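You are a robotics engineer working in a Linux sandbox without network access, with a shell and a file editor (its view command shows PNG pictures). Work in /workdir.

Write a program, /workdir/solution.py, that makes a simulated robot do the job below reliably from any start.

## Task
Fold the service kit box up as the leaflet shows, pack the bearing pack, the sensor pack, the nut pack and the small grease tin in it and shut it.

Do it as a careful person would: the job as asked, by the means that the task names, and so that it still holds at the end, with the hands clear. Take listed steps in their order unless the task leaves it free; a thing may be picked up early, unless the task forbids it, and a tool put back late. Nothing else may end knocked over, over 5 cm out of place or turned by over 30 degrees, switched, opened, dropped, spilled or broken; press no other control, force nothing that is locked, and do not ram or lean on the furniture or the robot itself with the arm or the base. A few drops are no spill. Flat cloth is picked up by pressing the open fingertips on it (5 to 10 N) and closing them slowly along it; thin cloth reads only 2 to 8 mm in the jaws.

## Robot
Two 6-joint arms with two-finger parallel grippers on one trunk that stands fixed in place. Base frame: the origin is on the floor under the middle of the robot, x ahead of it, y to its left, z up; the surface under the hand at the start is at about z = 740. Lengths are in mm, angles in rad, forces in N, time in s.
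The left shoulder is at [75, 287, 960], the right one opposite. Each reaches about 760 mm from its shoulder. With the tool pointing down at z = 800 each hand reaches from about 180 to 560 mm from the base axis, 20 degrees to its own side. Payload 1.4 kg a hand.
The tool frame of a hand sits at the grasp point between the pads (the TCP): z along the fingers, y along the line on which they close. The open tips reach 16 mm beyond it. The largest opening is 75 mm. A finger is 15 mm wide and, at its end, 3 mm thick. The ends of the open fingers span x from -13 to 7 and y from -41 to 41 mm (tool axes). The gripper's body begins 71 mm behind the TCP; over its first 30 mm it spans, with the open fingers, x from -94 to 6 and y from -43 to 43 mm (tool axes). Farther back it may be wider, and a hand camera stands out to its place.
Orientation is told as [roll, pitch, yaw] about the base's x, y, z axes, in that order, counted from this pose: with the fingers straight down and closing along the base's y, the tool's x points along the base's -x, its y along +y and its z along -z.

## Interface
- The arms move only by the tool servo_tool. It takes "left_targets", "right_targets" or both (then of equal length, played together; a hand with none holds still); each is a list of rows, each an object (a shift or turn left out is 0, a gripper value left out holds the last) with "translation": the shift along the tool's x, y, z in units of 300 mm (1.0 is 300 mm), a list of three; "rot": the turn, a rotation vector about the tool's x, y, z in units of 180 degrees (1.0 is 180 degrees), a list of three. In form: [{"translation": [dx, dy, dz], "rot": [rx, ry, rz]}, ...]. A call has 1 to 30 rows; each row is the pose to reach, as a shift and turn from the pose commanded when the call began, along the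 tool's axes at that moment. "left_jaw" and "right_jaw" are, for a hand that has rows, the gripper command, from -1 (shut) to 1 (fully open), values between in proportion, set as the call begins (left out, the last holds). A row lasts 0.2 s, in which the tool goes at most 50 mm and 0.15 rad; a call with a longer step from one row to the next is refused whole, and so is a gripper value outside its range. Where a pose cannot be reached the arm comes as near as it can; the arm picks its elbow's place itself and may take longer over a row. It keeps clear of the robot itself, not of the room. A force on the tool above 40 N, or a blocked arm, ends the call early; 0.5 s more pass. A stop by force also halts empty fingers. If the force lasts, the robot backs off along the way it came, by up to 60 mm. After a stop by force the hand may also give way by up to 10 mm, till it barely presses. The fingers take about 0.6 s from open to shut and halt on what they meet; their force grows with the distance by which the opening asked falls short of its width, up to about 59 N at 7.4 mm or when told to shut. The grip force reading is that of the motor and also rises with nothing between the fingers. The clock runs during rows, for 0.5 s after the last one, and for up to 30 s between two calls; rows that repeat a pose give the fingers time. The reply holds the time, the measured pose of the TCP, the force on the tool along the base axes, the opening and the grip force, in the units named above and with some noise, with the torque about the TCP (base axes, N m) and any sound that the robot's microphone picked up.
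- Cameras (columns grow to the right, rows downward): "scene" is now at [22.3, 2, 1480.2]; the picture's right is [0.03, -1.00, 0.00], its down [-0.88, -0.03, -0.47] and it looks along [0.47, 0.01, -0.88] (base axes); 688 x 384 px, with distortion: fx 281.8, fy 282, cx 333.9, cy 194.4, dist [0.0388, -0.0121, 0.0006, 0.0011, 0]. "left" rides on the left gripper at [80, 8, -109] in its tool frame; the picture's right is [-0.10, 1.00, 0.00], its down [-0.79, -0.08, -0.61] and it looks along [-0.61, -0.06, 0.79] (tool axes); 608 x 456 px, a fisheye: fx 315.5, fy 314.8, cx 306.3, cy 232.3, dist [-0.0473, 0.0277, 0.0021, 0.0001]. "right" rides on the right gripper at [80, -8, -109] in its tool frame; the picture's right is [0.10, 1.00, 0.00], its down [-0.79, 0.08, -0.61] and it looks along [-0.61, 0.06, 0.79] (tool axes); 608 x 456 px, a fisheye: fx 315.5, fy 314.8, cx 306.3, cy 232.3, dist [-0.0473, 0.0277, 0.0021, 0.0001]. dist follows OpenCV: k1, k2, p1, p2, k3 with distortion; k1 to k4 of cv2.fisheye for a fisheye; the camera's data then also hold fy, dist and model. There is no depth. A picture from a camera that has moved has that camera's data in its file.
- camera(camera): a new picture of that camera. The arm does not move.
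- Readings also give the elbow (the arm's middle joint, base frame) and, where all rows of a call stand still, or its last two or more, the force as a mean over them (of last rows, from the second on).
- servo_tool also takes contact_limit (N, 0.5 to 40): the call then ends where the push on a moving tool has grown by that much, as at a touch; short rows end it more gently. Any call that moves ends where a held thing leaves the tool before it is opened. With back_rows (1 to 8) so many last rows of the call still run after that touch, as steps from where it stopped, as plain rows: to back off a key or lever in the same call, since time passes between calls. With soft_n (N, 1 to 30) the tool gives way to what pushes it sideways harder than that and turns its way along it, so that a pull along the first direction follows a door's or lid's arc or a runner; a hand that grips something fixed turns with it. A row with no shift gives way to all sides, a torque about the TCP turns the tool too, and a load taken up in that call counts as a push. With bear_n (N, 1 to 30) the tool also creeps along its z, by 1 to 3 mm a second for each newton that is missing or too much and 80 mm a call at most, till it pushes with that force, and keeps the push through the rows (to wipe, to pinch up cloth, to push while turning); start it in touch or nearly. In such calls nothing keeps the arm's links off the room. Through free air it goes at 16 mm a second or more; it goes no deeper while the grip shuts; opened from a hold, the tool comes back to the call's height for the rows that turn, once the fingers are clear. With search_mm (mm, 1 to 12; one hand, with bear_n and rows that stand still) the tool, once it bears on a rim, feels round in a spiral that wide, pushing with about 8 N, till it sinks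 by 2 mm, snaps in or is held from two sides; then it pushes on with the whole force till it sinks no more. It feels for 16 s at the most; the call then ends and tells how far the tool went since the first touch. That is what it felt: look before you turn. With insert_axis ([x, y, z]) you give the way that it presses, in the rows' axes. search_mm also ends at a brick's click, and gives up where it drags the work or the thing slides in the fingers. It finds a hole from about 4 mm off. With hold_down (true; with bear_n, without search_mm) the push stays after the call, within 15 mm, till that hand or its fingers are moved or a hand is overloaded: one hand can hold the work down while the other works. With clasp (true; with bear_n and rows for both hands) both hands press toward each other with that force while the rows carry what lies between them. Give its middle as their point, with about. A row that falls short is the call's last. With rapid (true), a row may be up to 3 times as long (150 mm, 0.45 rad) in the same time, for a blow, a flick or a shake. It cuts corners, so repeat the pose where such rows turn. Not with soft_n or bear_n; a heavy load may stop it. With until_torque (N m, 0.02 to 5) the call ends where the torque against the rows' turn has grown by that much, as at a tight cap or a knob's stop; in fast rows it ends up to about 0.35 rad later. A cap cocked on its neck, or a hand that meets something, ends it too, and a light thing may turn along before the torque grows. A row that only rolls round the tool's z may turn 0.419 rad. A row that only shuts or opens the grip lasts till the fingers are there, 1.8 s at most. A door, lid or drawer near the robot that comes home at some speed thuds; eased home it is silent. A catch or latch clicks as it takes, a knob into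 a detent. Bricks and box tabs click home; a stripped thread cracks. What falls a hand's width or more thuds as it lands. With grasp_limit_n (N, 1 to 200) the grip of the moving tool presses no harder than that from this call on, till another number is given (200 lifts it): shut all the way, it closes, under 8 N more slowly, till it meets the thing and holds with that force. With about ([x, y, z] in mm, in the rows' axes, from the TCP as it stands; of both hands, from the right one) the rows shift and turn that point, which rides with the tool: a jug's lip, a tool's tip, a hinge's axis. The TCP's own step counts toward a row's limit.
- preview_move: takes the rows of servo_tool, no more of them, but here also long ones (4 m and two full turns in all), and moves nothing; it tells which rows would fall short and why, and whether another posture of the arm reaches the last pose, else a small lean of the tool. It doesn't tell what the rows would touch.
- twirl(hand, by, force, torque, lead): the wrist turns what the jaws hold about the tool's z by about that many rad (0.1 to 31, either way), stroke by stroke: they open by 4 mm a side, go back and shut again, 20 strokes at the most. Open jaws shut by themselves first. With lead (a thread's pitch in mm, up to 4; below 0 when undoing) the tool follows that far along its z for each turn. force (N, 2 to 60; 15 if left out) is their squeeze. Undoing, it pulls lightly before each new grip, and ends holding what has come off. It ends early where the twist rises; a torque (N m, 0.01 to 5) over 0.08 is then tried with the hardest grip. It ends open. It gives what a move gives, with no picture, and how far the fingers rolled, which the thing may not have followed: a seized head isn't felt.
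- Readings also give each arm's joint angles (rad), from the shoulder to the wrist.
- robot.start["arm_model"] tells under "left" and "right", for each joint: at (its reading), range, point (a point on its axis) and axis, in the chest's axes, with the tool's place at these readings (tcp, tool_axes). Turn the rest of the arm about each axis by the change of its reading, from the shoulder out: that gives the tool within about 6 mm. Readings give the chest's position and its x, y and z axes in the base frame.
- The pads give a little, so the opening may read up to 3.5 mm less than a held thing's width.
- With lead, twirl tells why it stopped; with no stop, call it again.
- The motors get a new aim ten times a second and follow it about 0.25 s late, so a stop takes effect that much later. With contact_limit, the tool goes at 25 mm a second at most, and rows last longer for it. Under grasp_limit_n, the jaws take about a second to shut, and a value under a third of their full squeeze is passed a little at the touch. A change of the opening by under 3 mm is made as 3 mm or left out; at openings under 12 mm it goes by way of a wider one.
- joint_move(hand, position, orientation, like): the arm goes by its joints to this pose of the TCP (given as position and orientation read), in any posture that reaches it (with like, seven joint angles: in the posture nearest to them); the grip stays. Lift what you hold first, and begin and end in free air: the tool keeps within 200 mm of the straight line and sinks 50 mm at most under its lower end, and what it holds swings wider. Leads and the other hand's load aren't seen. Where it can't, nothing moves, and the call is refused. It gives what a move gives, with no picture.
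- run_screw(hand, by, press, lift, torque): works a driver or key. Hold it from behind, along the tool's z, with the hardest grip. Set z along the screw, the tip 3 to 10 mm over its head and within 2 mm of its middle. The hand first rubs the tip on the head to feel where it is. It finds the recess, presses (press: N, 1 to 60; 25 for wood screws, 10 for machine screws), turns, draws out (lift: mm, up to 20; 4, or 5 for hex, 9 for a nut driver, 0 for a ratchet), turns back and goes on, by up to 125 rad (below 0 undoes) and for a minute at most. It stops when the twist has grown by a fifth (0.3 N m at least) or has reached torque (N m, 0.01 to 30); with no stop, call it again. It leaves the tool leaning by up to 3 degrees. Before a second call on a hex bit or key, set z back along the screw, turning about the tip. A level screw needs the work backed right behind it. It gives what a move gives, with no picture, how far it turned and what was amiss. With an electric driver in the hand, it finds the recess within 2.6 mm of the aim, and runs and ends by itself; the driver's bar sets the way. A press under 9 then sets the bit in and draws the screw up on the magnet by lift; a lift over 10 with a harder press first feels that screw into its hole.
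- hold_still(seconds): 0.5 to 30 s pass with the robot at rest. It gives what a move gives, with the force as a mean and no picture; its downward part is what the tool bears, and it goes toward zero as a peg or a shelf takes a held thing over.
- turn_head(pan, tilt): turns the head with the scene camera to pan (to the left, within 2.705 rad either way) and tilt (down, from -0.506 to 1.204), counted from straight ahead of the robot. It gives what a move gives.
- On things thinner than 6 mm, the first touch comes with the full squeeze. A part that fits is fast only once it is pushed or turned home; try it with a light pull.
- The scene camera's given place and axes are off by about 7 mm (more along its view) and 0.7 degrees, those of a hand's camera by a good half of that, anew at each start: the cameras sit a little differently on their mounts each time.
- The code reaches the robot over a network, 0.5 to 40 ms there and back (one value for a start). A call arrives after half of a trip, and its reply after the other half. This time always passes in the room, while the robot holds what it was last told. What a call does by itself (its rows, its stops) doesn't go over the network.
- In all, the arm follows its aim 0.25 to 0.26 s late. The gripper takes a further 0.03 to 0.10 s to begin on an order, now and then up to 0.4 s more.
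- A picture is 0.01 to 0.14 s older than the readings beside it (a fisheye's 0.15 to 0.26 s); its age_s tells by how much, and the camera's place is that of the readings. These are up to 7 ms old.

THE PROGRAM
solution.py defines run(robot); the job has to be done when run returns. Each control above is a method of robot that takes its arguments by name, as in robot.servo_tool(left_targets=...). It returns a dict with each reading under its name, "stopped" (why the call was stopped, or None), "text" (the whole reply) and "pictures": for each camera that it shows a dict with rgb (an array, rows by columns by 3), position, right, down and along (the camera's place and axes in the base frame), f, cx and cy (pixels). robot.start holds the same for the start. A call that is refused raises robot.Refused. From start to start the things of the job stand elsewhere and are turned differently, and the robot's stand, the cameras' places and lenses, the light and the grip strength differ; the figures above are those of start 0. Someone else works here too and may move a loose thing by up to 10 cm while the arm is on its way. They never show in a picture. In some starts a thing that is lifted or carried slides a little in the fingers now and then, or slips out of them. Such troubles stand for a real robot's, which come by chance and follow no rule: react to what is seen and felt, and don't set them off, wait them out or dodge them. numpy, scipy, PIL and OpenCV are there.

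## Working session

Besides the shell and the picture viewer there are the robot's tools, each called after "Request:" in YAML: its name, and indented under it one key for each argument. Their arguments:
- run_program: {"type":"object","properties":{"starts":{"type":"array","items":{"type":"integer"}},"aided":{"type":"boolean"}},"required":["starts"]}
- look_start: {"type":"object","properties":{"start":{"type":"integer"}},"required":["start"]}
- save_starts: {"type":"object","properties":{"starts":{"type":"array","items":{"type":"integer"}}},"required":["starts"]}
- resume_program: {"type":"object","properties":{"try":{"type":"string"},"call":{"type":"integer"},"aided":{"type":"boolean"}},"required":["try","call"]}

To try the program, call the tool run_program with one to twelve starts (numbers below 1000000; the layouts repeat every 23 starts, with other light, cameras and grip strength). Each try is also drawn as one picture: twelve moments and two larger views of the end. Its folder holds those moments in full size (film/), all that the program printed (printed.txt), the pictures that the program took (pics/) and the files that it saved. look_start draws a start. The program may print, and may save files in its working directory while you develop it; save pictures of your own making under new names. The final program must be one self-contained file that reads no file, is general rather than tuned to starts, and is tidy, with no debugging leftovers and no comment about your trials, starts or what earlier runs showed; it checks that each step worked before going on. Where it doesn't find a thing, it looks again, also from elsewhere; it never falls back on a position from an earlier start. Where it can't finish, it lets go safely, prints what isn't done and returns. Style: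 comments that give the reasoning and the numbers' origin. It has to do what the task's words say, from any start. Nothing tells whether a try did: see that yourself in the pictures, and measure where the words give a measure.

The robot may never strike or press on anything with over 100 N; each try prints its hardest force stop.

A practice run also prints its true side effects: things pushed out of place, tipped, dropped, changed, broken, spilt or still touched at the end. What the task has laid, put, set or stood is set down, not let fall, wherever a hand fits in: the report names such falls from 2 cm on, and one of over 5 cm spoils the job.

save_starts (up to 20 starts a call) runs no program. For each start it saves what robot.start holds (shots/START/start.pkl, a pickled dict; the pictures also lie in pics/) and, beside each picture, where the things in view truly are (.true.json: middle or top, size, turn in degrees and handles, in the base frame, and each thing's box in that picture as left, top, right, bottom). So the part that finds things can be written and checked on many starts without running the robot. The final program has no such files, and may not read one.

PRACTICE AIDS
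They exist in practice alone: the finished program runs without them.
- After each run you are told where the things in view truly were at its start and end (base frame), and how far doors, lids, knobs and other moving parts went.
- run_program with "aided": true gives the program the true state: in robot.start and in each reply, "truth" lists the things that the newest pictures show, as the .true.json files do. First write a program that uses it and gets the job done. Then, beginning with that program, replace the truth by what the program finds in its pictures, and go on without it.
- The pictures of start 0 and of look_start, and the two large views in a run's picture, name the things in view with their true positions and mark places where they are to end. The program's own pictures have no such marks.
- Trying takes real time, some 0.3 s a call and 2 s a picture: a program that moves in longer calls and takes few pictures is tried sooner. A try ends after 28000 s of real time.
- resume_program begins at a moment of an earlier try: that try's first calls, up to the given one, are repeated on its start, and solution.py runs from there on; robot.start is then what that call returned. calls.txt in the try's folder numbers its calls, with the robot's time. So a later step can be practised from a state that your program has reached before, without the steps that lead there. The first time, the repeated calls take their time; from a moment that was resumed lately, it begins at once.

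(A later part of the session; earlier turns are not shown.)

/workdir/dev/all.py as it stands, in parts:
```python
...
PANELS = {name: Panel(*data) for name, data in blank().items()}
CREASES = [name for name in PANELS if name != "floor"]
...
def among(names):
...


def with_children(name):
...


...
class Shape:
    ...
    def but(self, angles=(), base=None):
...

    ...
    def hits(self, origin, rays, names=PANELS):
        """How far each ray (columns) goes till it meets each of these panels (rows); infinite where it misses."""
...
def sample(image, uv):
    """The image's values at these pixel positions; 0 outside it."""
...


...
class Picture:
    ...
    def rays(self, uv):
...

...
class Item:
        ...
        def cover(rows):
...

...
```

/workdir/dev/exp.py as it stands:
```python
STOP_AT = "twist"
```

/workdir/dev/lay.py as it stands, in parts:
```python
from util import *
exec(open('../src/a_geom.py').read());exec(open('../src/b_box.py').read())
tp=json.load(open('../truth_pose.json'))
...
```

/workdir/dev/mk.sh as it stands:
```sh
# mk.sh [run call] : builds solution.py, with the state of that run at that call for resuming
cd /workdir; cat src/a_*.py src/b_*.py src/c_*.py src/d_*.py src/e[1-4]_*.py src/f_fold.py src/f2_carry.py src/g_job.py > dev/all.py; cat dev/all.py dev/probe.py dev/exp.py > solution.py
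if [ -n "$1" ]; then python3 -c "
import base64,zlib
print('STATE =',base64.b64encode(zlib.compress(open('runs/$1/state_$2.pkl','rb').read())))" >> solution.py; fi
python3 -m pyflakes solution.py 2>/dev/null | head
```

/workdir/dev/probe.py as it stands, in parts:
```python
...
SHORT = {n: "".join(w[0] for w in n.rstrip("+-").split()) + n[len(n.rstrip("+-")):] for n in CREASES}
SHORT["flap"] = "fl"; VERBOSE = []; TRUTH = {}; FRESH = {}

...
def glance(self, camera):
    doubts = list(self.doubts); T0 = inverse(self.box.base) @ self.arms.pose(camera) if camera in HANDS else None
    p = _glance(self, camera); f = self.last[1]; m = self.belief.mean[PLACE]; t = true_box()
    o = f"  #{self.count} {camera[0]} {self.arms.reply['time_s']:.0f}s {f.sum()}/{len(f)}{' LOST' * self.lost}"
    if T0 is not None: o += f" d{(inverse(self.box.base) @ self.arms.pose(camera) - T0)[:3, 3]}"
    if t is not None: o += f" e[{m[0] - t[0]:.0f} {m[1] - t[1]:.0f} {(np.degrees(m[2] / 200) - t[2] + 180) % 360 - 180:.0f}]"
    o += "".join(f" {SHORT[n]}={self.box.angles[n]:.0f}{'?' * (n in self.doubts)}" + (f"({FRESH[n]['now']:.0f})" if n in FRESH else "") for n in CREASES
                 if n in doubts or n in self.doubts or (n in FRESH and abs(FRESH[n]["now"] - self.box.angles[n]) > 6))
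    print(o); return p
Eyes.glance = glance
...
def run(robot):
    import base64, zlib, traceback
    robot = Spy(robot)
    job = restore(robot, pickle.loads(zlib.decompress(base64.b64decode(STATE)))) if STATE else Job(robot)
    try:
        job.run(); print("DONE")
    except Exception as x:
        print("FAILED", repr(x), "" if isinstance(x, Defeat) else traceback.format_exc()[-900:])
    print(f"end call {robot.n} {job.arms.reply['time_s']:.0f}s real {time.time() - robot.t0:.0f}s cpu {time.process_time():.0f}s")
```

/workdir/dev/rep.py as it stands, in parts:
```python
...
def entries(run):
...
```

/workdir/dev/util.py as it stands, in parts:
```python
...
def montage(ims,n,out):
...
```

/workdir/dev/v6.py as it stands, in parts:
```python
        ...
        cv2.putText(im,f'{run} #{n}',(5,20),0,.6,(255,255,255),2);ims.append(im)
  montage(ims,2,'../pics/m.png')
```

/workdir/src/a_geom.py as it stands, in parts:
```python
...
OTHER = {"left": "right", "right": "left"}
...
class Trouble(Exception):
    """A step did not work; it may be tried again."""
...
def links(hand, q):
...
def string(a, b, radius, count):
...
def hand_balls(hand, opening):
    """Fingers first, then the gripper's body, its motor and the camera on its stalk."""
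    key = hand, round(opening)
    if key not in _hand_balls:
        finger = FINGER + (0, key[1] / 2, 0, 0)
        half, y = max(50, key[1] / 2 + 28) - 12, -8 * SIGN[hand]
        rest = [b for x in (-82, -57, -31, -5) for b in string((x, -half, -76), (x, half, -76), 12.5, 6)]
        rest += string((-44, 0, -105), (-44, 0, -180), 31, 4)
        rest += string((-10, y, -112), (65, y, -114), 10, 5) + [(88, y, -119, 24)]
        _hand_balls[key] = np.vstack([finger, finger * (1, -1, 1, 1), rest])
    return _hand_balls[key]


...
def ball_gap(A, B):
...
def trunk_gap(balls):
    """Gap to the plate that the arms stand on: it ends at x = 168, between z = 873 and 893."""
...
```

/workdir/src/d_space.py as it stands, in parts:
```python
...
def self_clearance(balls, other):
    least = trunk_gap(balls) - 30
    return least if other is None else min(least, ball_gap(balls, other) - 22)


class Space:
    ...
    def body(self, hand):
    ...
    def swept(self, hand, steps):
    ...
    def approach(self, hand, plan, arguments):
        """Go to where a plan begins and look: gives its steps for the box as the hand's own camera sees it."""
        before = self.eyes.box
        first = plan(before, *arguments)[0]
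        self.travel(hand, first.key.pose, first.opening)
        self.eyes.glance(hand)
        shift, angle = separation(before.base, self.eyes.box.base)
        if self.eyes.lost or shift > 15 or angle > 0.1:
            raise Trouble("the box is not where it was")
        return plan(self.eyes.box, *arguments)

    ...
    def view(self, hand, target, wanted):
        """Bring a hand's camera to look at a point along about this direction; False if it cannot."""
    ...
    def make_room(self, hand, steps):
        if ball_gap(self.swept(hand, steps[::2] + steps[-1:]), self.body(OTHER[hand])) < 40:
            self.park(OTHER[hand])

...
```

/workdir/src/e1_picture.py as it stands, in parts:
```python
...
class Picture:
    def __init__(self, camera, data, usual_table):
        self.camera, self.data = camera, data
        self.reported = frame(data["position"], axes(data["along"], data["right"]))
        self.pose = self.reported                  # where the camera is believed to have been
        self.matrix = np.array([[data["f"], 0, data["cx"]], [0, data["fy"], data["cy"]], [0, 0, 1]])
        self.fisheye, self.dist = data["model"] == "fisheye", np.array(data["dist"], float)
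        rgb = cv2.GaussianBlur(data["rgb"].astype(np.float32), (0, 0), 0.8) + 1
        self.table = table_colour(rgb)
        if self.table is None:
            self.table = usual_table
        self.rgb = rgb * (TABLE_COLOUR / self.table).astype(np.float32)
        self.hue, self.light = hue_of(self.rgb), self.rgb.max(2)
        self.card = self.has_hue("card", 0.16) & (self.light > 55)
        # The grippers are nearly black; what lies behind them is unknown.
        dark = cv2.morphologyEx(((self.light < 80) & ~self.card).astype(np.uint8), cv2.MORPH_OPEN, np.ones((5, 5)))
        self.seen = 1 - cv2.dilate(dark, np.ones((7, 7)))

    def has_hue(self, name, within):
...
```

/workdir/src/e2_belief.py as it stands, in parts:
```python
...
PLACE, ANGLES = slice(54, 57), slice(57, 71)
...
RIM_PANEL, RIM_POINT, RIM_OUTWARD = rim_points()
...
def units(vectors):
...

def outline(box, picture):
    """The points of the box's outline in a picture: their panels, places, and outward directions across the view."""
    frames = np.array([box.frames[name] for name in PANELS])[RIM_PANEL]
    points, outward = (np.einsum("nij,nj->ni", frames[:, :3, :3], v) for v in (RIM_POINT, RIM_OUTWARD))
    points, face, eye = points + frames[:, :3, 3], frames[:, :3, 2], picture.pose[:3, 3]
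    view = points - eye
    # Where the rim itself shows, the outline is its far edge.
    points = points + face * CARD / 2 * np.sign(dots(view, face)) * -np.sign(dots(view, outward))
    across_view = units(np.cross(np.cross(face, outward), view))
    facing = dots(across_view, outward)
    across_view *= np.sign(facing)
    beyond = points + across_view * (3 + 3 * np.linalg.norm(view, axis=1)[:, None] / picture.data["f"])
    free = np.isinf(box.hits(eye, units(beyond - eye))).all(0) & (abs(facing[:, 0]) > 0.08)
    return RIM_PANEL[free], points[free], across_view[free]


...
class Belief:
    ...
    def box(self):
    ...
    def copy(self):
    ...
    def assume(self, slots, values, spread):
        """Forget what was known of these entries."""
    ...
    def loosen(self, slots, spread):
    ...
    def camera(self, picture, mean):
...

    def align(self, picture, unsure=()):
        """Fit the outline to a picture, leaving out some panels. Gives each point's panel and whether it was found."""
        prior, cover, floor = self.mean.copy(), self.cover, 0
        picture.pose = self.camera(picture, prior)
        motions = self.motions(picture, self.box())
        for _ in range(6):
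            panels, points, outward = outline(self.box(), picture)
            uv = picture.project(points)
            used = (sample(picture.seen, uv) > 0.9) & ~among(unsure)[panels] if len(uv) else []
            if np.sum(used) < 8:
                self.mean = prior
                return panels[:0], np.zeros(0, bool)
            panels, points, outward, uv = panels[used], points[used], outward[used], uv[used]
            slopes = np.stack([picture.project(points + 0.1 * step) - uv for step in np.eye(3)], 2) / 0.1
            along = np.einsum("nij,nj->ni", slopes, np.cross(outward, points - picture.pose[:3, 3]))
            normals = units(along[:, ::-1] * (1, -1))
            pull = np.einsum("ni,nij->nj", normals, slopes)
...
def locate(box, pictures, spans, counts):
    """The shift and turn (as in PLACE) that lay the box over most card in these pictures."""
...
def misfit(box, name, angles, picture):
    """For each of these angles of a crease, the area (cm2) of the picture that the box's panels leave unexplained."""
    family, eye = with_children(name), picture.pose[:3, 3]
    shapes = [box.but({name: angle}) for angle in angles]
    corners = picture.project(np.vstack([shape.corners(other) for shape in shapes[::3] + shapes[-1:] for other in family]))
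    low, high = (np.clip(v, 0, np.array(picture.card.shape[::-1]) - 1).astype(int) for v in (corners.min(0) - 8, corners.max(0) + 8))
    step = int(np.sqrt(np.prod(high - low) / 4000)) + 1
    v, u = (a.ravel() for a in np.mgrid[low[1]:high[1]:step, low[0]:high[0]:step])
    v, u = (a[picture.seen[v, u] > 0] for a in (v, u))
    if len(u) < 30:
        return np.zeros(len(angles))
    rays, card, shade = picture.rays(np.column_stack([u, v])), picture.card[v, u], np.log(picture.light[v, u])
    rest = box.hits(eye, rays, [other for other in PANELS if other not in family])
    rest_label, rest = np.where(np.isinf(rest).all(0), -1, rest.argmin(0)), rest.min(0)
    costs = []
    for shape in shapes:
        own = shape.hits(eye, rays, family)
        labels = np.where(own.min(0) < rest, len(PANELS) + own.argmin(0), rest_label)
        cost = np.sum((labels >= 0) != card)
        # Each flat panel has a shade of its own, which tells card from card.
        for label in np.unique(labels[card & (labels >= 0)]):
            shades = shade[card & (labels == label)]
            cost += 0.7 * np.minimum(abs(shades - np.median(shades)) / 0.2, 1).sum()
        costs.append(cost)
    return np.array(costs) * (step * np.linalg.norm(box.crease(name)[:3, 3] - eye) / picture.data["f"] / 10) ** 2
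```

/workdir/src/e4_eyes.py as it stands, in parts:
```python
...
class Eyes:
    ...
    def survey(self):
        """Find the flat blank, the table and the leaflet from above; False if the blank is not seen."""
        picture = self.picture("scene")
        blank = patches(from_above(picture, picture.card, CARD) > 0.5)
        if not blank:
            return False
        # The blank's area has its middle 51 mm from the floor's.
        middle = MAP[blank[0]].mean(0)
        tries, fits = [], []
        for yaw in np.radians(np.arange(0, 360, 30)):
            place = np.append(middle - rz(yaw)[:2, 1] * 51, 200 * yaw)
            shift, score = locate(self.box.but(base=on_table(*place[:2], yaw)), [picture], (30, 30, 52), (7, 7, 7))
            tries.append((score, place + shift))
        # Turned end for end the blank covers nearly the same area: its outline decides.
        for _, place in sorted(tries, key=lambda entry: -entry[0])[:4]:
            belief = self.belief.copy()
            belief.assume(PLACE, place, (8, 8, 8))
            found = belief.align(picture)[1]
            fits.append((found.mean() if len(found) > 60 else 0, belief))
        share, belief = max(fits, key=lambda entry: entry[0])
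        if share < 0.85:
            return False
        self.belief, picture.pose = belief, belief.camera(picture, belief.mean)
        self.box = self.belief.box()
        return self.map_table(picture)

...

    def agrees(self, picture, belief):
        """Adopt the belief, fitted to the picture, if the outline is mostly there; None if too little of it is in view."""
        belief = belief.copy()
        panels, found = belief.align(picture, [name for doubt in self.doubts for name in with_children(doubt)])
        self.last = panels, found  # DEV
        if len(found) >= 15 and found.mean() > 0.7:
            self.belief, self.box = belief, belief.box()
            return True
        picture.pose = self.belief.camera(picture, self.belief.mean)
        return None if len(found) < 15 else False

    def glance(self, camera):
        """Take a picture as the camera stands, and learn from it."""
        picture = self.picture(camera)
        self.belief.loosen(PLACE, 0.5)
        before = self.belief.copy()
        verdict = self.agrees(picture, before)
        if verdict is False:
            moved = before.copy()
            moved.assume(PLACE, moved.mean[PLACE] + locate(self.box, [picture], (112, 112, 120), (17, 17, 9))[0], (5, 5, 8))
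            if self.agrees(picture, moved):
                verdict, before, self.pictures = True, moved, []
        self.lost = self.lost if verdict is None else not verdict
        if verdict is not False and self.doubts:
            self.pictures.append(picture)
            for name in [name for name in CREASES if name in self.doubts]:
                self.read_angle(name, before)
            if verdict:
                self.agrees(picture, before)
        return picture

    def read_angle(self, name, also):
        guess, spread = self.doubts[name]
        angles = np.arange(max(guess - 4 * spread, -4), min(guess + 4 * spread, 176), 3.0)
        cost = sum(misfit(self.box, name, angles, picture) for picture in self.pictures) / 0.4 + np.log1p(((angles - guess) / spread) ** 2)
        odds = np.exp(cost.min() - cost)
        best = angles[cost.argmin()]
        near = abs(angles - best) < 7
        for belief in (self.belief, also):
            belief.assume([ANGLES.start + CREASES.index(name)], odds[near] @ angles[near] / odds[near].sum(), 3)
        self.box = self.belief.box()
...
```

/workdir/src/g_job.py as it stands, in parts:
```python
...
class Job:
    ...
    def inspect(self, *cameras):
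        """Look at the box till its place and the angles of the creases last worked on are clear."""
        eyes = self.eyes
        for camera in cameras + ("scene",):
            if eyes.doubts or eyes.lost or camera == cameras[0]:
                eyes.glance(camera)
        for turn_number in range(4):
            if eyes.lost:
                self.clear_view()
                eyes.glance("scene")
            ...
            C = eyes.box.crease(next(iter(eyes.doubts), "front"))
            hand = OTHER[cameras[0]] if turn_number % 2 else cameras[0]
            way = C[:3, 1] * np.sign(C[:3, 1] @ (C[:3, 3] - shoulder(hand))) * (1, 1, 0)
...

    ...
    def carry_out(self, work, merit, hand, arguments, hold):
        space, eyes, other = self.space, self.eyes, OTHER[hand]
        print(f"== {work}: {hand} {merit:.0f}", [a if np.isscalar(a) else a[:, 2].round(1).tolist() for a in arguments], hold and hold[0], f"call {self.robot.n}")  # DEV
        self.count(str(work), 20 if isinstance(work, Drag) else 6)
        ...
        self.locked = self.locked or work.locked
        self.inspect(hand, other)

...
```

```bash
cd /workdir; python3 - <<'EOF'
def sub(f,a,b):
    s=open(f).read(); assert a in s,(f,a); open(f,'w').write(s.replace(a,b,1))
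sub('src/a_geom.py','string((-44, 0, -105), (-44, 0, -180), 31, 4)','string((-44, 0, -105), (-44, 0, -180), 30, 4)')
sub('src/d_space.py','''    least = trunk_gap(balls) - 30
    return least if other is None else min(least, ball_gap(balls, other) - 22)
''','''    """The gap beyond what the robot itself insists on: 30 mm to its trunk, 22 between the hands, 62 between the links."""
    least = trunk_gap(balls) - 30
    if other is None:
        return least
    return min(least, ball_gap(*(b + (b > 30) * (0, 0, 0, 20) for b in (balls, other))) - 22)
''')
sub('src/d_space.py','''if ball_gap(self.swept(hand, steps[::2] + steps[-1:]), self.body(OTHER[hand])) < 40:''','''if self_clearance(self.body(OTHER[hand]), self.swept(hand, steps[::2] + steps[-1:])) < 15:''')
sub('src/d_space.py','''        if self.eyes.lost or shift > 15 or angle > 0.1:
            raise Trouble("the box is not where it was")
''','''        bend = max(abs(before.angles[name] - self.eyes.box.angles[name]) for name in CREASES)
        if self.eyes.lost or shift > 15 or angle > 0.1 or bend > 15:
            raise Trouble("the box is not as it was")
''')
sub('src/e2_belief.py','''def outline(box, picture):
    """The points of the box's outline in a picture: their panels, places, and outward directions across the view."""''','''def outline(box, picture, doubts):
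    """The points of the box's outline in a picture: their panels, places, and outward directions across the view.

    Left out are the panels beyond a crease in doubt, and all that they may cover.
    """''')
sub('src/e2_belief.py','''    free = np.isinf(box.hits(eye, units(beyond - eye))).all(0) & (abs(facing[:, 0]) > 0.08)
''','''    rays = units(beyond - eye)
    free = np.isinf(box.hits(eye, rays)).all(0) & (abs(facing[:, 0]) > 0.08)
    for name, (_, spread) in doubts.items():
        free &= ~among(with_children(name))[RIM_PANEL]
        for angle in np.clip(box.angles[name] + np.array([-1.2, -0.6, 0.6, 1.2]) * spread, 0, 180):
            free[free] = np.isinf(box.but({name: angle}).hits(eye, rays[free], with_children(name))).all(0)
''')
sub('src/e2_belief.py','''    def align(self, picture, unsure=()):
        """Fit the outline to a picture, leaving out some panels. Gives each point's panel and whether it was found."""''','''    def align(self, picture, doubts):
        """Fit the outline to a picture. Gives each point's panel and whether it was found."""''')
sub('src/e2_belief.py','outline(self.box(), picture)','outline(self.box(), picture, doubts)')
sub('src/e2_belief.py','used = (sample(picture.seen, uv) > 0.9) & ~among(unsure)[panels] if len(uv) else []','used = sample(picture.seen, uv) > 0.9 if len(uv) else []')
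sub('src/e4_eyes.py','found = belief.align(picture)[1]','found = belief.align(picture, {})[1]')
s=open('src/e4_eyes.py').read()
i=s.index('    def agrees(')
s=s[:i]+'''    def agrees(self, picture, belief):
        """Adopt the belief, fitted to the picture, if the outline is mostly there; None if too little of it is in view.

        A panel whose outline is missing while the rest fits has its crease put in doubt.
        """
        doubts = dict(self.doubts)
        for _ in range(2):
            fitted = belief.copy()
            panels, found = fitted.align(picture, doubts)
            self.last = panels, found  # DEV
            missing = [name for i, name in enumerate(PANELS) if name in CREASES and np.sum(panels == i) >= 8 and found[panels == i].mean() < 0.3]
            if not missing or found.mean() < 0.45:
                break
            doubts.update({name: (self.box.angles[name], 15) for name in missing})
        if len(found) >= 15 and found.mean() > 0.7:
            self.belief, self.box, self.doubts = fitted, fitted.box(), doubts
            return True
        picture.pose = self.belief.camera(picture, self.belief.mean)
        return None if len(found) < 15 else False

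    def glance(self, camera):
        """Take a picture as the camera stands, and learn from it."""
        picture = self.picture(camera)
        self.belief.loosen(PLACE, 0.5)
        before = self.belief.copy()
        verdict = self.agrees(picture, before)
        if verdict is False:
            moved = before.copy()
            moved.assume(PLACE, moved.mean[PLACE] + locate(self.box, [picture], (112, 112, 120), (17, 17, 9))[0], (5, 5, 8))
            if self.agrees(picture, moved):
                verdict, before, self.pictures = True, moved, []
        self.lost = self.lost if verdict is None else not verdict
        if verdict is not False:
            self.pictures = self.pictures[-3:] + [picture]
        if verdict is not False and self.doubts:
            for name in [name for name in CREASES if name in self.doubts]:
                self.read_angle(name, before)
            if verdict:
                self.agrees(picture, before)
        return picture

    def read_angle(self, name, also):
        """Try all angles of a crease on the last pictures; the doubt ends when two or more leave only one."""
        guess, spread = self.doubts[name]
        angles = np.arange(max(guess - 4 * spread, -4), min(guess + 4 * spread, 176), 3.0)
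        for picture in self.pictures:
            picture.pose = self.belief.camera(picture, self.belief.mean)
        cost = sum(misfit(self.box, name, angles, picture) for picture in self.pictures) / 0.4 + np.log1p(((angles - guess) / spread) ** 2)
        odds = np.exp(cost.min() - cost)
        best = angles[cost.argmin()]
        near = abs(angles - best) < 7
        for belief in (self.belief, also):
            belief.assume([ANGLES.start + CREASES.index(name)], odds[near] @ angles[near] / odds[near].sum(), 3)
        self.box = self.belief.box()
        self.curve = angles, cost  # DEV
        if odds[near].sum() > 0.97 * odds.sum() and len(self.pictures) > 1:
            del self.doubts[name]
'''
open('src/e4_eyes.py','w').write(s)
sub('src/g_job.py','self.inspect(hand, other)','self.inspect(*((hand,) if hold is None else (other, hand)))')
sub('src/g_job.py','''        for camera in cameras + ("scene",):
            if eyes.doubts or eyes.lost or camera == cameras[0]:
                eyes.glance(camera)
''','''        for camera in cameras:
            eyes.glance(camera)
        if eyes.doubts or eyes.lost:
            eyes.glance("scene")
''')
sub('src/g_job.py','''hand = OTHER[cameras[0]] if turn_number % 2 else cameras[0]''','''hand = OTHER[cameras[-1]] if turn_number % 2 else cameras[-1]''')
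sub('src/g_job.py','''[a if np.isscalar(a) else''','''[(a if isinstance(a, str) else round(a)) if np.isscalar(a) else''')
# quieter log
sub('dev/probe.py','''    print(o); return p''','''    LOG.append(o)
    if self.lost or re.search(r"=", o): print(o)
    return p''')
sub('dev/probe.py','VERBOSE = [];','VERBOSE = []; LOG = [];')
sub('dev/probe.py','''    print(f"end call''','''    open("glances.txt", "w").write("\\n".join(LOG))
    print(f"end call''')
EOF
echo 'STOP_AT = None' > dev/exp.py; sh dev/mk.sh; cd dev;  export OMP_NUM_THREADS=1 OPENBLAS_NUM_THREADS=1; python3 v6.py 063_start12:13,16,14 063_start20:11 063_start0:11
```

```text
13 left {'side-': (80.6, 25)} {'side-': 103} {'side-': (80.6, 25)} 60 60
{-4: 222, 5: 223, 14: 219, 23: 210, 32: 194, 41: 172, 50: 145, 59: 115, 68: 79, 77: 35, 86: 29, 95: 6, 104: 0, 113: 6, 122: 15, 131: 24, 140: 29, 149: 32, 158: 33, 167: 33}
16 left {'side+': (80.6, 25)} {'side+': 74} {'side+': (80.6, 25), 'side-': (np.float64(110.336020133289), 15), 'back ear-': (np.float64(0.2598455333626809), 15)} 37 40
{-4: 1, 5: 1, 14: 0, 23: 0, 32: 0, 41: 1, 50: 3, 59: 6}
14 right {} {} {} 88 104
11 left {'side-': (80.6, 25)} {'side-': 74} {'side-': (80.6, 25)} 58 60
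{-4: 199, 5: 204, 14: 205, 23: 200, 32: 188, 41: 163, 50: 127, 59: 79, 68: 25, 77: 9, 86: 46, 95: 20, 104: 7, 113: 6, 122: 12, 131: 21, 140: 28, 149: 33, 158: 35, 167: 34}
11 left {'side-': (80.6, 25)} {'side-': 104} {'side-': (80.6, 25)} 57 58
{-4: 181, 5: 183, 14: 182, 23: 175, 32: 163, 41: 145, 50: 120, 59: 92, 68: 61, 77: 24, 86: 26, 95: 6, 104: 0, 113: 6, 122: 16, 131: 24, 140: 29, 149: 31, 158: 32, 167: 32}
```

```bash
cd /workdir; python3 - <<'EOF'
def sub(f,a,b):
    s=open(f).read(); assert a in s,(f,a); open(f,'w').write(s.replace(a,b,1))
sub('src/e2_belief.py','cost += 0.7 * np.minimum','cost += 0.35 * np.minimum')
sub('src/e1_picture.py','''        self.card = self.has_hue("card", 0.16) & (self.light > 55)
''','''        # Closing the mask fills the dark flutes in the cut edges.
        self.card = cv2.morphologyEx((self.has_hue("card", 0.16) & (self.light > 55)).astype(np.uint8), cv2.MORPH_CLOSE, np.ones((3, 3))) > 0
''')
EOF
sh dev/mk.sh; cd dev;  export OMP_NUM_THREADS=1 OPENBLAS_NUM_THREADS=1; python3 v6.py 063_start12:13 063_start20:11 063_start0:11
```

```text
13 left {'side-': (80.6, 25)} {'side-': 102} {'side-': (80.6, 25)} 60 60
{-4: 193, 5: 194, 14: 190, 23: 181, 32: 166, 41: 144, 50: 118, 59: 87, 68: 51, 77: 8, 86: 14, 95: 3, 104: 0, 113: 3, 122: 9, 131: 13, 140: 16, 149: 18, 158: 20, 167: 19}
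11 left {'side-': (80.6, 25)} {'side-': 74} {'side-': (80.6, 25)} 58 60
{-4: 195, 5: 200, 14: 202, 23: 196, 32: 185, 41: 160, 50: 124, 59: 76, 68: 22, 77: 11, 86: 55, 95: 42, 104: 36, 113: 36, 122: 39, 131: 44, 140: 49, 149: 52, 158: 53, 167: 53}
11 left {'side-': (80.6, 25)} {'side-': 77} {'side-': (80.6, 25)} 57 58
{-4: 156, 5: 158, 14: 157, 23: 150, 32: 138, 41: 120, 50: 96, 59: 67, 68: 36, 77: 0, 86: 16, 95: 6, 104: 3, 113: 7, 122: 12, 131: 16, 140: 20, 149: 21, 158: 22, 167: 22}
```

Request:
run_program:
  starts: [0,12]
  aided: true

```text
start 0: the program ran to its end; ended at 567 s after 260 calls; force stops 0; side effects: none; picture: runs/064_start0/film.png
truly, at the start (base frame, mm): service kit box middle [415.0, 151.0, 741.0], turned 14.0 degrees; bearing pack middle [307.0, -151.0, 749.0], turned -67.0 degrees; service kit box inside top [415.0, 153.0, 743.0], turned 14.0 degrees; sensor pack middle [399.0, -339.0, 749.0], turned 152.0 degrees; nut pack middle [581.0, -71.0, 749.0], turned 156.0 degrees; small grease tin middle [476.0, -195.0, 749.0], turned 170.0 degrees; service kit box left side middle [302.0, 122.0, 741.0], turned to 0.0 degrees (shut 90.0, open 0.0); service kit box left front ear middle [328.0, 22.0, 741.0], turned to -0.0 degrees (shut 90.0, open 0.0); service kit box left back ear middle [277.0, 220.0, 741.0], turned to 0.0 degrees (shut 90.0, open 0.0); service kit box front wall middle [441.0, 52.0, 741.0], turned to -0.0 degrees (shut 90.0, open 0.0); service kit box wall top middle [448.0, 24.0, 741.0], turned to -0.0 degrees (shut 90.0, open 0.0); service kit box inner wall middle [455.0, -4.0, 741.0], turned to -0.0 degrees (shut 90.0, open 0.0); service kit box back wall middle [390.0, 250.0, 741.0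], turned to -0.0 degrees (shut 90.0, open 0.0); service kit box left lid wing middle [262.0, 320.0, 741.0], turned to 0.0 degrees (shut 90.0, open 0.0); service kit box lid middle [366.0, 344.0, 741.0], turned to 0.0 degrees (shut 90.0, open 0.0); service kit box right side middle [529.0, 180.0, 741.0], turned to 0.0 degrees (shut 90.0, open 0.0)
truly, at the end (base frame, mm): service kit box middle [397.0, 63.0, 742.0], turned 36.0 degrees; bearing pack middle [302.0, -193.0, 749.0], turned -89.0 degrees; service kit box inside top [396.0, 64.0, 743.0], turned 36.0 degrees; sensor pack middle [399.0, -339.0, 749.0], turned 152.0 degrees; nut pack middle [533.0, -238.0, 749.0], turned -180.0 degrees; small grease tin middle [476.0, -195.0, 749.0], turned 170.0 degrees; service kit box left front ear middle [384.0, -38.0, 773.0], turned to 86.6 degrees (shut 90.0, open 0.0); service kit box wall top middle [473.0, -44.0, 742.0], turned to 0.2 degrees (shut 90.0, open 0.0); service kit box front wall middle [456.0, -20.0, 742.0], turned to 0.2 degrees (shut 90.0, open 0.0); service kit box inner wall middle [489.0, -67.0, 742.0], turned to 0.2 degrees (shut 90.0, open 0.0); service kit box right back ear middle [417.0, 202.0, 767.0], turned to 0.2 degrees (shut 90.0, open 0.0); service kit box right front ear middle [536.0, 36.0, 766.0], turned to 0.4 degrees (shut 90.0, open 0.0); service kit box left side middle [318.0, 6.0, 767.0], turned to 77.0 degrees (shut 90.0, open 0.0); service kit box right lid wing middle [366.0, 290.0, 742.0], turned to 0.3 degrees (shut 90.0, open 0.0); service kit box right side middle [476.0, 120.0, 767.0], turned to 76.0 degrees (shut 90.0, open 0.0); service kit box back wall middle [337.0, 146.0, 742.0], turned to -0.7 degrees (shut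 90.0, open 0.0)
truly, parts that move: service kit box left side turns from 90 (shut) to 0 (open) degrees: 0 at the start, 0 to 129.8 on the way, 77 at the end; service kit box left front ear turns from 90 (shut) to 0 (open) degrees: -0 at the start, -0.2 to 149.5 on the way, 86.6 at the end; service kit box left back ear turns from 90 (shut) to 0 (open) degrees: 0 at the start, 0 to 0 on the way, 0 at the end; service kit box front wall turns from 90 (shut) to 0 (open) degrees: -0 at the start, -0.3 to 1.7 on the way, 0.2 at the end; service kit box wall top turns from 90 (shut) to 0 (open) degrees: -0 at the start, -0.2 to 0.2 on the way, 0.2 at the end; service kit box inner wall turns from 90 (shut) to 0 (open) degrees: -0 at the start, -0 to 0.3 on the way, 0.2 at the end; service kit box back wall turns from 90 (shut) to 0 (open) degrees: -0 at the start, -0.9 to 0.1 on the way, -0.7 at the end; service kit box left lid wing turns from 90 (shut) to 0 (open) degrees: 0 at the start, 0 to 0 on the way, 0 at the end
 advance call 200 489s real 558s box [402.9  57.5  35.2]
== twist of the back ear+: left 11 [142, 1, 0, 80] (0, -102) call 200
  #46 r 493s 68/73 d[-0.1  1.5 -0.1] e[6 -6 0] fe-=165(87)
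  #47 l 499s 14/98 LOST d[0. 0. 0.] e[6 -6 0] fe-=165(87)
twist of the back ear+: the box is not as it was
  #48 r 504s 70/75 d[-0.1  0.4  0.1] e[7 -6 0] fe-=165(87)
  #49 l 504s 33/60 LOST d[0. 0. 0.] e[7 -6 0] fe-=165(87)
  #50 s 504s 191/200 e[6 -6 0] fe-=165(87)
-- advance call 212 504s real 580s box [403.2  57.1  35.2]
== twist of the back ear+: left 11 [142, 1, 0, 80] (0, -102) call 212
  #51 r 509s 69/74 d[ 0.   0.2 -0. ] e[6 -6 0] fe-=165(87)
  #52 l 514s 14/89 LOST d[0. 0. 0.] e[6 -6 0] fe-=165(87)
twist of the back ear+: the box is not as it was
  #53 r 520s 69/74 d[-0.1  0.1 -0. ] e[6 -6 0] fe-=165(87)
  #54 l 520s 32/59 LOST d[0. 0. 0.] e[6 -6 0] fe-=165(87)
  #55 s 520s 190/200 e[6 -6 0] fe-=165(87)
-- advance call 224 520s real 601s box [403.2  57.2  35.2]
== twist of the back ear+: left 11 [142, 1, 0, 80] (0, -102) call 224
  #56 r 524s 69/74 d[0.2 0.  0. ] e[6 -6 0] fe-=165(87)
  #57 l 530s 19/73 LOST d[0. 0. 0.] e[6 -6 0] fe-=165(87)
twist of the back ear+: the box is not as it was
  #58 r 535s 69/74 d[-0.1  0.  -0.1] e[6 -6 0] fe-=166(87)
  #59 l 535s 33/58 LOST d[0. 0. 0.] e[6 -6 0] fe-=166(87)
  #60 s 535s 183/193 e[6 -6 0] fe-=166(87)
-- advance call 236 535s real 622s box [403.1  57.2  35.2]
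== twist of the back ear+: left 11 [142, 1, 0, 80] (0, -102) call 236
  #61 r 540s 68/73 d[-0.2  0.2  0. ] e[6 -6 0] fe-=166(87)
  #62 l 545s 12/100 LOST d[0. 0. 0.] e[6 -6 0] fe-=166(87)
twist of the back ear+: the box is not as it was
  #63 r 551s 67/72 d[ 0.1  0.  -0. ] e[6 -6 0] fe-=166(87)
  #64 l 551s 38/71 LOST d[0. 0. 0.] e[6 -6 0] fe-=166(87)
  #65 s 551s 195/201 e[6 -6 0] fe-=166(87)
-- advance call 248 551s real 644s box [403.1  57.1  35.2]
== twist of the back ear+: left 11 [142, 1, 0, 80] (0, -102) call 248
  #66 r 555s 67/73 d[-0.1  0.1 -0. ] e[6 -6 0] fe-=166(87)
  #67 l 560s 14/105 LOST d[0. 0. 0.] e[6 -6 0] fe-=166(87)
twist of the back ear+: the box is not as it was
  #68 r 566s 69/74 d[-0.1  0.   0.1] e[6 -6 -1] fe-=166(87)
  #69 l 566s 31/58 LOST d[0. 0. 0.] e[6 -6 -1] fe-=166(87)
  #70 s 566s 194/201 e[6 -6 -1] fe-=167(87)
-- advance call 260 566s real 665s box [403.2  57.2  35.2]
== twist of the back ear+: left 11 [142, 1, 0, 80] (0, -102) call 260
FAILED Defeat('the twist of the back ear+ has not worked') 
end call 260 566s real 668s cpu 93s

start 12: the program ran to its end; ended at 900 s after 345 calls; force stops 0; side effects: none; picture: runs/064_start12/film.png
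truly, at the start (base frame, mm): service kit box middle [426.0, 207.0, 741.0], turned 10.0 degrees; bearing pack middle [314.0, -142.0, 749.0], turned -99.0 degrees; service kit box inside top [426.0, 208.0, 743.0], turned 10.0 degrees; sensor pack middle [428.0, -252.0, 749.0], turned -5.0 degrees; nut pack middle [494.0, -110.0, 749.0], turned 72.0 degrees; small grease tin middle [303.0, -262.0, 749.0], turned 134.0 degrees; service kit box left front ear middle [329.0, 85.0, 741.0], turned to -0.0 degrees (shut 90.0, open 0.0); service kit box left side middle [311.0, 186.0, 741.0], turned to 0.0 degrees (shut 90.0, open 0.0); service kit box front wall middle [444.0, 106.0, 741.0], turned to -0.0 degrees (shut 90.0, open 0.0); service kit box wall top middle [449.0, 77.0, 741.0], turned to -0.0 degrees (shut 90.0, open 0.0); service kit box inner wall middle [454.0, 49.0, 741.0], turned to -0.0 degrees (shut 90.0, open 0.0); service kit box left back ear middle [293.0, 286.0, 741.0], turned to 0.0 degrees (shut 90.0, open 0.0); service kit box back wall middle [408.0, 307.0, 741.0], turned to -0.0 degrees (shut 90.0, open 0.0); service kit box left lid wing middle [285.0, 387.0, 741.0], turned to 0.0 degrees (shut 90.0, open 0.0); service kit box right front ear middle [559.0, 126.0, 741.0], turned to -0.0 degrees (shut 90.0, open 0.0); service kit box right side middle [541.0, 227.0, 741.0], turned to 0.0 degrees (shut 90.0, open 0.0)
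truly, at the end (base frame, mm): service kit box middle [401.0, 82.0, 742.0], turned -12.0 degrees; bearing pack middle [375.0, -234.0, 749.0], turned 0.0 degrees; service kit box inside top [401.0, 84.0, 743.0], turned -12.0 degrees; sensor pack middle [428.0, -252.0, 749.0], turned -5.0 degrees; nut pack middle [513.0, -195.0, 749.0], turned 179.0 degrees; small grease tin middle [303.0, -262.0, 749.0], turned 134.0 degrees; service kit box inner wall middle [391.0, 35.0, 808.0], turned to 26.9 degrees (shut 90.0, open 0.0); service kit box wall top middle [386.0, 11.0, 795.0], turned to 37.1 degrees (shut 90.0, open 0.0); service kit box front wall middle [385.0, 8.0, 767.0], turned to 91.7 degrees (shut 90.0, open 0.0); service kit box left front ear middle [274.0, 17.0, 771.0], turned to 55.3 degrees (shut 90.0, open 0.0); service kit box right front ear middle [491.0, -29.0, 771.0], turned to 55.4 degrees (shut 90.0, open 0.0); service kit box left side middle [287.0, 106.0, 747.0], turned to 13.1 degrees (shut 90.0, open 0.0); service kit box left back ear middle [309.0, 177.0, 775.0], turned to 88.1 degrees (shut 90.0, open 0.0); service kit box right side middle [515.0, 58.0, 747.0], turned to 13.1 degrees (shut 90.0, open 0.0); service kit box right back ear middle [524.0, 133.0, 775.0], turned to 86.1 degrees (shut 90.0, open 0.0); service kit box back wall middle [422.0, 182.0, 742.0], turned to -0.0 degrees (shut 90.0, open 0.0)
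truly, parts that move: service kit box left front ear turns from 90 (shut) to 0 (open) degrees: -0 at the start, -0.5 to 166.8 on the way, 55.3 at the end; service kit box left side turns from 90 (shut) to 0 (open) degrees: 0 at the start, 0 to 129.5 on the way, 13.1 at the end; service kit box front wall turns from 90 (shut) to 0 (open) degrees: -0 at the start, -5.6 to 142.5 on the way, 91.7 at the end; service kit box wall top turns from 90 (shut) to 0 (open) degrees: -0 at the start, -1 to 70.1 on the way, 37.1 at the end; service kit box inner wall turns from 90 (shut) to 0 (open) degrees: -0 at the start, -0 to 72.6 on the way, 26.9 at the end; service kit box left back ear turns from 90 (shut) to 0 (open) degrees: 0 at the start, -1 to 150.1 on the way, 88.1 at the end; service kit box back wall turns from 90 (shut) to 0 (open) degrees: -0 at the start, -1.2 to 4.6 on the way, -0 at the end; service kit box left lid wing turns from 90 (shut) to 0 (open) degrees: 0 at the start, 0 to 0 on the way, 0 at the end
 #71 l 723s 49/57 d[0.1 0.3 0.1] e[7 -2 -1] fe-=165(90)
held 750s call 278 t=3 i=43 fe-=89 | l [ -11.8 -122.8   -3.8] want [   0.  -122.5    2.5] F [-3.  -4.4 24.2] w 43.9 10.0
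  #72 l 754s 33/36 d[-5.8 -3.  -0.2] e[4 -5 1] i=19?(21) fe+=96?(90) fe-=165(89)
  #73 s 754s 98/100 e[5 -3 0] i=23(21) fe+=95?(90) fe-=165(89)
  #74 l 760s 103/116 d[-0.3  0.3  0.3] e[6 -3 0] fe+=94?(90) fe-=165(89)
  #75 r 773s 112/127 d[-0.9 -0.8  0.1] e[6 -3 0] fe+=92(90) fe-=165(89) w-=14(0)
-- advance call 288 773s real 963s box [406.9  79.2 -11.9]
== sweep of the front: right 38 [0, [0.1, 0.2, -1.0]] (0, 102) call 288
  #76 l 778s 110/139 d[-0.5  0.3 -0.8] e[6 -3 -0] w-=9(0)
  #77 r 786s 60/71 d[ 0.6 -0.4 -0.5] e[6 -3 -0] w-=9(0)
  #78 l 820s 96/107 d[ 0.3 -1.1  0.2] e[7 -1 0] f=47?(44) i=26?(28) fe-=165(89) w-=9(0)
  #79 r 820s 106/109 d[-0.1  1.7  0.8] e[7 -2 0] f=45(44) i=28(28) fe-=165(89) w-=9(0)
-- advance call 309 820s real 1023s box [408.   79.5 -11.9]
== roll of the inner wall: right 9 [40, -1] (0, 102) call 309
  #80 l 824s 122/141 d[-0.1 -0.7  0.3] e[7 -2 0] fe-=165(89) w-=8(0)
  #81 r 830s 103/117 d[ 0.4 -0.2 -0.2] e[7 -2 0] fe-=165(89)
seat 25 855s call 324 f=126 t=65 s-=42 w-=0 | r [ 74.5 -61.6  63.5] want [ 69.1 -73.2  54.1] F [ 7.7  2.9 25.9] w 0.0 38.5
seat 29 857s call 325 f=129 t=70 i=22 s-=35 w-=0 | r [ 69.  -62.2  54. ] want [ 69.1 -73.2  54.1] F [ 5.3  2.5 27.6] w 0.0 38.8
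seat 33 859s call 326 f=135 t=68 i=13 s-=21 w-=0 | r [ 66.7 -59.7  47.5] want [ 69.1 -73.2  54.1] F [ 8.4  5.3 28.1] w 0.0 39.1
seat 37 860s call 327 f=142 t=63 i=4 s-=-0 fe-=99 w-=0 | r [ 66.3 -57.4  40.6] want [ 69.1 -73.2  54.1] F [ 5.7  6.5 30.1] w 0.0 38.8
seat 41 862s call 328 f=142 t=61 i=6 s-=-0 fe-=98 w-=0 | r [ 65.9 -57.1  39.5] want [ 69.1 -73.2  54.1] F [ 1.5  1.1 34.2] w 0.0 38.5
  #82 l 876s 56/68 d[ 0.  -0.2 -0.1] e[7 -2 0] f=97?(92) t=64?(37) i=83?(27) s+=117? s-=75(13) fe-=147?(55)
  #83 r 876s 111/127 d[ 1.5  0.5 -0.4] e[7 -2 0] f=98(92) t=35?(37) i=75?(27) s+=18? fe-=108?(55)
  #84 s 876s 94/106 e[7 -2 0] f=98(92) t=65?(37) i=80?(27) s+=11 fe-=108?(55)
  #85 r 880s 125/142 d[-0.4  0.2 -0.4] e[7 -3 0] t=59?(37) i=-2?(27) fe-=108(55)
  #86 l 888s 141/157 d[ 0.8  1.1 -1.2] e[6 -3 0] f=99(92) t=51?(37) i=1(27) fe-=108(55)
  #87 r 900s 175/192 d[ 1.2 -0.7  0.8] e[6 -3 0] f=99(92) t=47(37) i=1(27) fe-=108(55)
-- advance call 345 900s real 1124s box [407.3  79.2 -11.9]
FAILED Defeat('the arms have no way to do the pinch of the side+') 
end call 345 900s real 1165s cpu 168s
```

```bash
cd /workdir/dev; grep -n "fe-=\|== " ../runs/064_start0/printed.txt | head -22 | cut -c1-150;  grep "fe-=\|== \|be.=" ../runs/064_start12/printed.txt | head -48 | cut -c1-150
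```

```text
2:== pinch of the side-: left 21 [-43, -1, 0, 33] None call 17
7:== pinch of the side-: left 24 [-43, -1, 0, 28] None call 29
12:== sweep of the side-: left 25 [48, [0.0, 0.0, -1.0]] (50, -158) call 41
17:== carry bearing pack: right z [-0.  -0.3 -1. ] [ 308.2 -153.3] -> [ 300. -200.  740.] call 64
21:== carry bearing pack: right z [-0.  -0.3 -1. ] [302.  -80.7] -> [ 300. -200.  740.] call 76
24:== carry nut pack: right z [ 0.   0.5 -0.9] [580.7 -76.2] -> [ 540. -240.  740.] call 94
28:== drag of the box: left 45 ['side-', 0, -1, 0, 1] None call 111
30:== pinch of the side+: left -0 [43, 1, -30, 38] None call 122
35:== sweep of the side+: left 4 [48, [0.4, -0.3, -0.9]] (50, -102) call 134
39:== twist of the front ear-: right 32 [150, -1, 0, 90] (50, 170) call 157
42:held 422s call 167 s-=89 fe-=150 | r [-68.8 -36.   23.5] want [-70.2 -36.3  23. ] F [0.4 1.2 0.1] w 2.2 36.4
43:  #34 l 430s 100/108 d[-0. -0.  0.] e[5 -5 0] fe+=-0? fe-=83?(87)
44:  #35 r 430s 96/134 d[ 1.1  1.8 -1. ] e[5 -6 0] fe+=-0 fe-=82?(87)
45:  #36 s 430s 133/136 e[5 -5 0] fe-=100?(87)
46:  #37 r 434s 181/189 d[0.3 0.6 0. ] e[5 -6 0] fe-=88?(87)
47:  #38 l 446s 145/154 d[-1.  -0.1  0.2] e[6 -5 0] fe-=90?(87)
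48:  #39 r 454s 98/99 d[-0.4 -0.4  0.2] e[6 -5 0] fe-=91?(87)
49:  #40 l 462s 119/131 d[ 1.1  1.3 -0.3] e[6 -6 0] fe-=164?(87)
51:== twist of the back ear+: left 11 [142, 1, 0, 80] (0, -102) call 187
52:  #41 r 474s 67/72 d[-1.  -0.7  1.3] e[6 -5 0] fe-=164(87)
53:  #42 l 483s 16/89 LOST d[0. 0. 0.] e[6 -5 0] fe-=164(87)
55:  #43 r 489s 65/72 d[-0.5  1.6 -0.7] e[7 -6 0] fe-=164(87)
== pinch of the side+: left 19 [43, -1, 0, 38] None call 15
== pinch of the side-: left 19 [-43, -1, 0, 33] None call 27
== sweep of the side-: left 31 [48, [0.1, 0.2, -1.0]] (50, -158) call 39
== sweep of the side+: left 7 [48, [0.1, -0.2, -1.0]] (0, -102) call 63
  #18 r 183s 77/93 d[ 0.1 -1.5  0.2] e[10 -3 0] s-=99(76) fe-=-4?(0)
  #19 l 191s 59/61 d[0.3 1.1 0.5] e[10 -4 0] s-=99(76) fe-=-4(0)
== twist of the back ear-: left 32 [150, -1, 0, 90] (50, -102) call 88
held 278s call 97 s-=90 be-=150 | l [-69.9  36.7  23.7] want [-70.2  36.3  23. ] F [1.  1.2 0.6] w 2.2 51.8
  #25 r 287s 82/93 d[-2.1 -0.  -0.3] e[10 -4 0] s-=99(77) be-=62?(88)
  #26 l 287s 95/119 d[ 1.8 -1.6  0.8] e[10 -4 0] f=-1?(-0) s-=101?(77) be-=62?(88)
  #27 s 287s 126/130 e[9 -4 0] f=-0(-0) s-=103(77) be-=62?(88)
  #28 l 293s 104/129 d[ 0.1 -0.4 -0.5] e[9 -4 0] s-=108?(77) be-=82?(88)
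  #29 r 296s 135/138 d[ 1.9 -1.1 -1.7] e[8 -3 0] s-=109(77) be-=84?(88)
  #30 l 304s 116/137 d[-0.1  0.6  0.5] e[8 -4 0] s-=111?(77) be-=83?(88)
  #31 r 314s 109/111 d[-0.7 -0.1  0.2] e[9 -4 0] s-=78?(77) be-=87?(88)
== twist of the back ear+: left 24 [150, 1, -12, 90] (0, -102) call 115
held 367s call 124 s+=90 be+=150 | l [68.1 32.6 22.3] want [66.7 30.2 23. ] F [-0.1  0.5  0.5] w 2.2 52.2
  #34 r 376s 69/73 d[-0.7  0.2  0.2] e[10 -5 0] be+=86?(86)
  #35 l 376s 96/100 d[ 1.  -0.3 -0.4] e[9 -5 0] be+=88?(86)
  #36 s 376s 141/155 e[9 -5 0] be+=87(86)
== twist of the front ear-: left 23 [150, -1, -12, 90] (50, -158) call 132
held 433s call 141 s-=89 fe-=150 | l [-67.8 -32.4  23.8] want [-70.2 -36.3  23. ] F [ 0.  -0.4 -0.2] w 2.2 52.3
  #39 r 442s 87/101 d[ 0.2 -0.5 -0.5] e[8 -5 0] fl=-4? fe-=86?(88)
  #40 l 442s 120/136 d[ 0.  -0.1 -0.5] e[8 -5 0] fl=-4 fe-=88?(88)
  #41 s 442s 102/114 e[8 -5 0] fe-=88?(88)
  #42 l 445s 203/217 d[ 0.9  0.3 -0.3] e[8 -5 0] fe-=89?(88)
  #43 r 453s 150/163 d[ 0.7 -0.4 -1.8] e[8 -4 0] fe-=164?(88)
  #44 l 462s 119/125 d[0.9 0.  0.3] e[7 -5 0] fe-=164?(88)
  #45 r 470s 146/158 d[ 0.1 -0.7  0.1] e[7 -4 0] fe-=164?(88)
== carry bearing pack: right z [ 0.   0.3 -1. ] [ 317.8 -144.4] -> [ 380. -240.  740.] call 160
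  #46 r 478s 71/73 d[-0.6  1.   0. ] e[7 -5 0] fe-=164(88)
grasp 489s call 168 fe-=88 | r [-172.8 -322.7    4.1] want [-172.1 -324.2    3.6] F [-1.1 -0.6  2.5] w 40.0 11.1
== carry nut pack: right z [ 0.  -0.3 -1. ] [ 495.3 -112.9] -> [ 520. -200.  740.] call 178
  #48 r 507s 26/31 d[0.2 1.3 0.5] e[7 -5 0] fe-=164(88)
grasp 518s call 186 fe-=88 | r [  14.6 -323.1    3.5] want [  14.7 -323.3    3.6] F [0.3 0.2 1.4] w 39.2 12.5
  #50 s 540s 231/247 e[7 -5 0] fe-=164(88)
  #51 r 544s 89/91 d[ 0.2 -0.5 -0.2] e[7 -5 0] fe-=164(88)
== drag of the box: left 42 ['side-', -40, -1, 0, 1] None call 201
  #52 l 553s 80/100 d[ 0.4 -1.6  0.1] e[7 -4 0] f=0?(-0) fe-=164(88)
  #53 l 570s 72/100 d[ 0.   0.8 -0.4] e[7 -2 -0] f=-1?(-0) fe-=164(88)
  #54 s 570s 104/106 e[7 -3 -0] f=0(-0) fe-=164(88)
== twist of the front ear+: right 17 [150, 1, -12, 90] (0, 102) call 214
  #55 l 577s 142/168 d[-2.4 -0.3 -0.3] e[7 -3 -0] fe-=164(88)
held 611s call 223 s+=90 fe+=150 fe-=88 | r [ 67.3 -29.9  23.5] want [ 66.7 -30.2  23. ] F [-1.2 -0.4 -0.5] w 2.2 51.5
  #57 l 620s 119/148 d[-0.1  0.   0.1] e[7 -3 -0] fe+=87?(86) fe-=164(88)
  #58 r 620s 79/89 d[0.2 0.7 0.1] e[7 -3 -0] fe+=89(86) fe-=164(88)
== drag of the box: left 40 ['side-', -40, -1, 0, 1] None call 230
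  #59 l 632s 85/104 d[-0.4 -1.2  0.3] e[7 -3 -0] f=2?(-0) fe-=164(88)
```

```bash
cd /workdir/dev; python3 - <<'EOF'
exec(open('rep.py').read())
L=entries('064_start12');K=entries('064_start0')
ims=[]
for n,e in [(k,L[k-1]) for k in (25,39,43,44)]+[(k,K[k-1]) for k in (38,40)]:
    im=e[1]['rgb'].copy();cv2.putText(im,f'#{n}',(5,20),0,.6,(255,255,255),2);ims.append(im[:400])
montage(ims,2,'../pics/m.png')
print({k:v for k,v in L[40][3]['front ear-'].items()})
EOF
```

```text
{'name': 'service kit box left front ear', 'centre': [372.0, 122.0, 773.0], 'handles': [[396.0, 125.0, 769.0]], 'moves': 'turns', 'axis': [-0.22, -0.04, 0.97], 'pivot': [344.0, 119.0, 767.0], 'now': 87.7, 'shut_open': [90.0, 0.0]}
```

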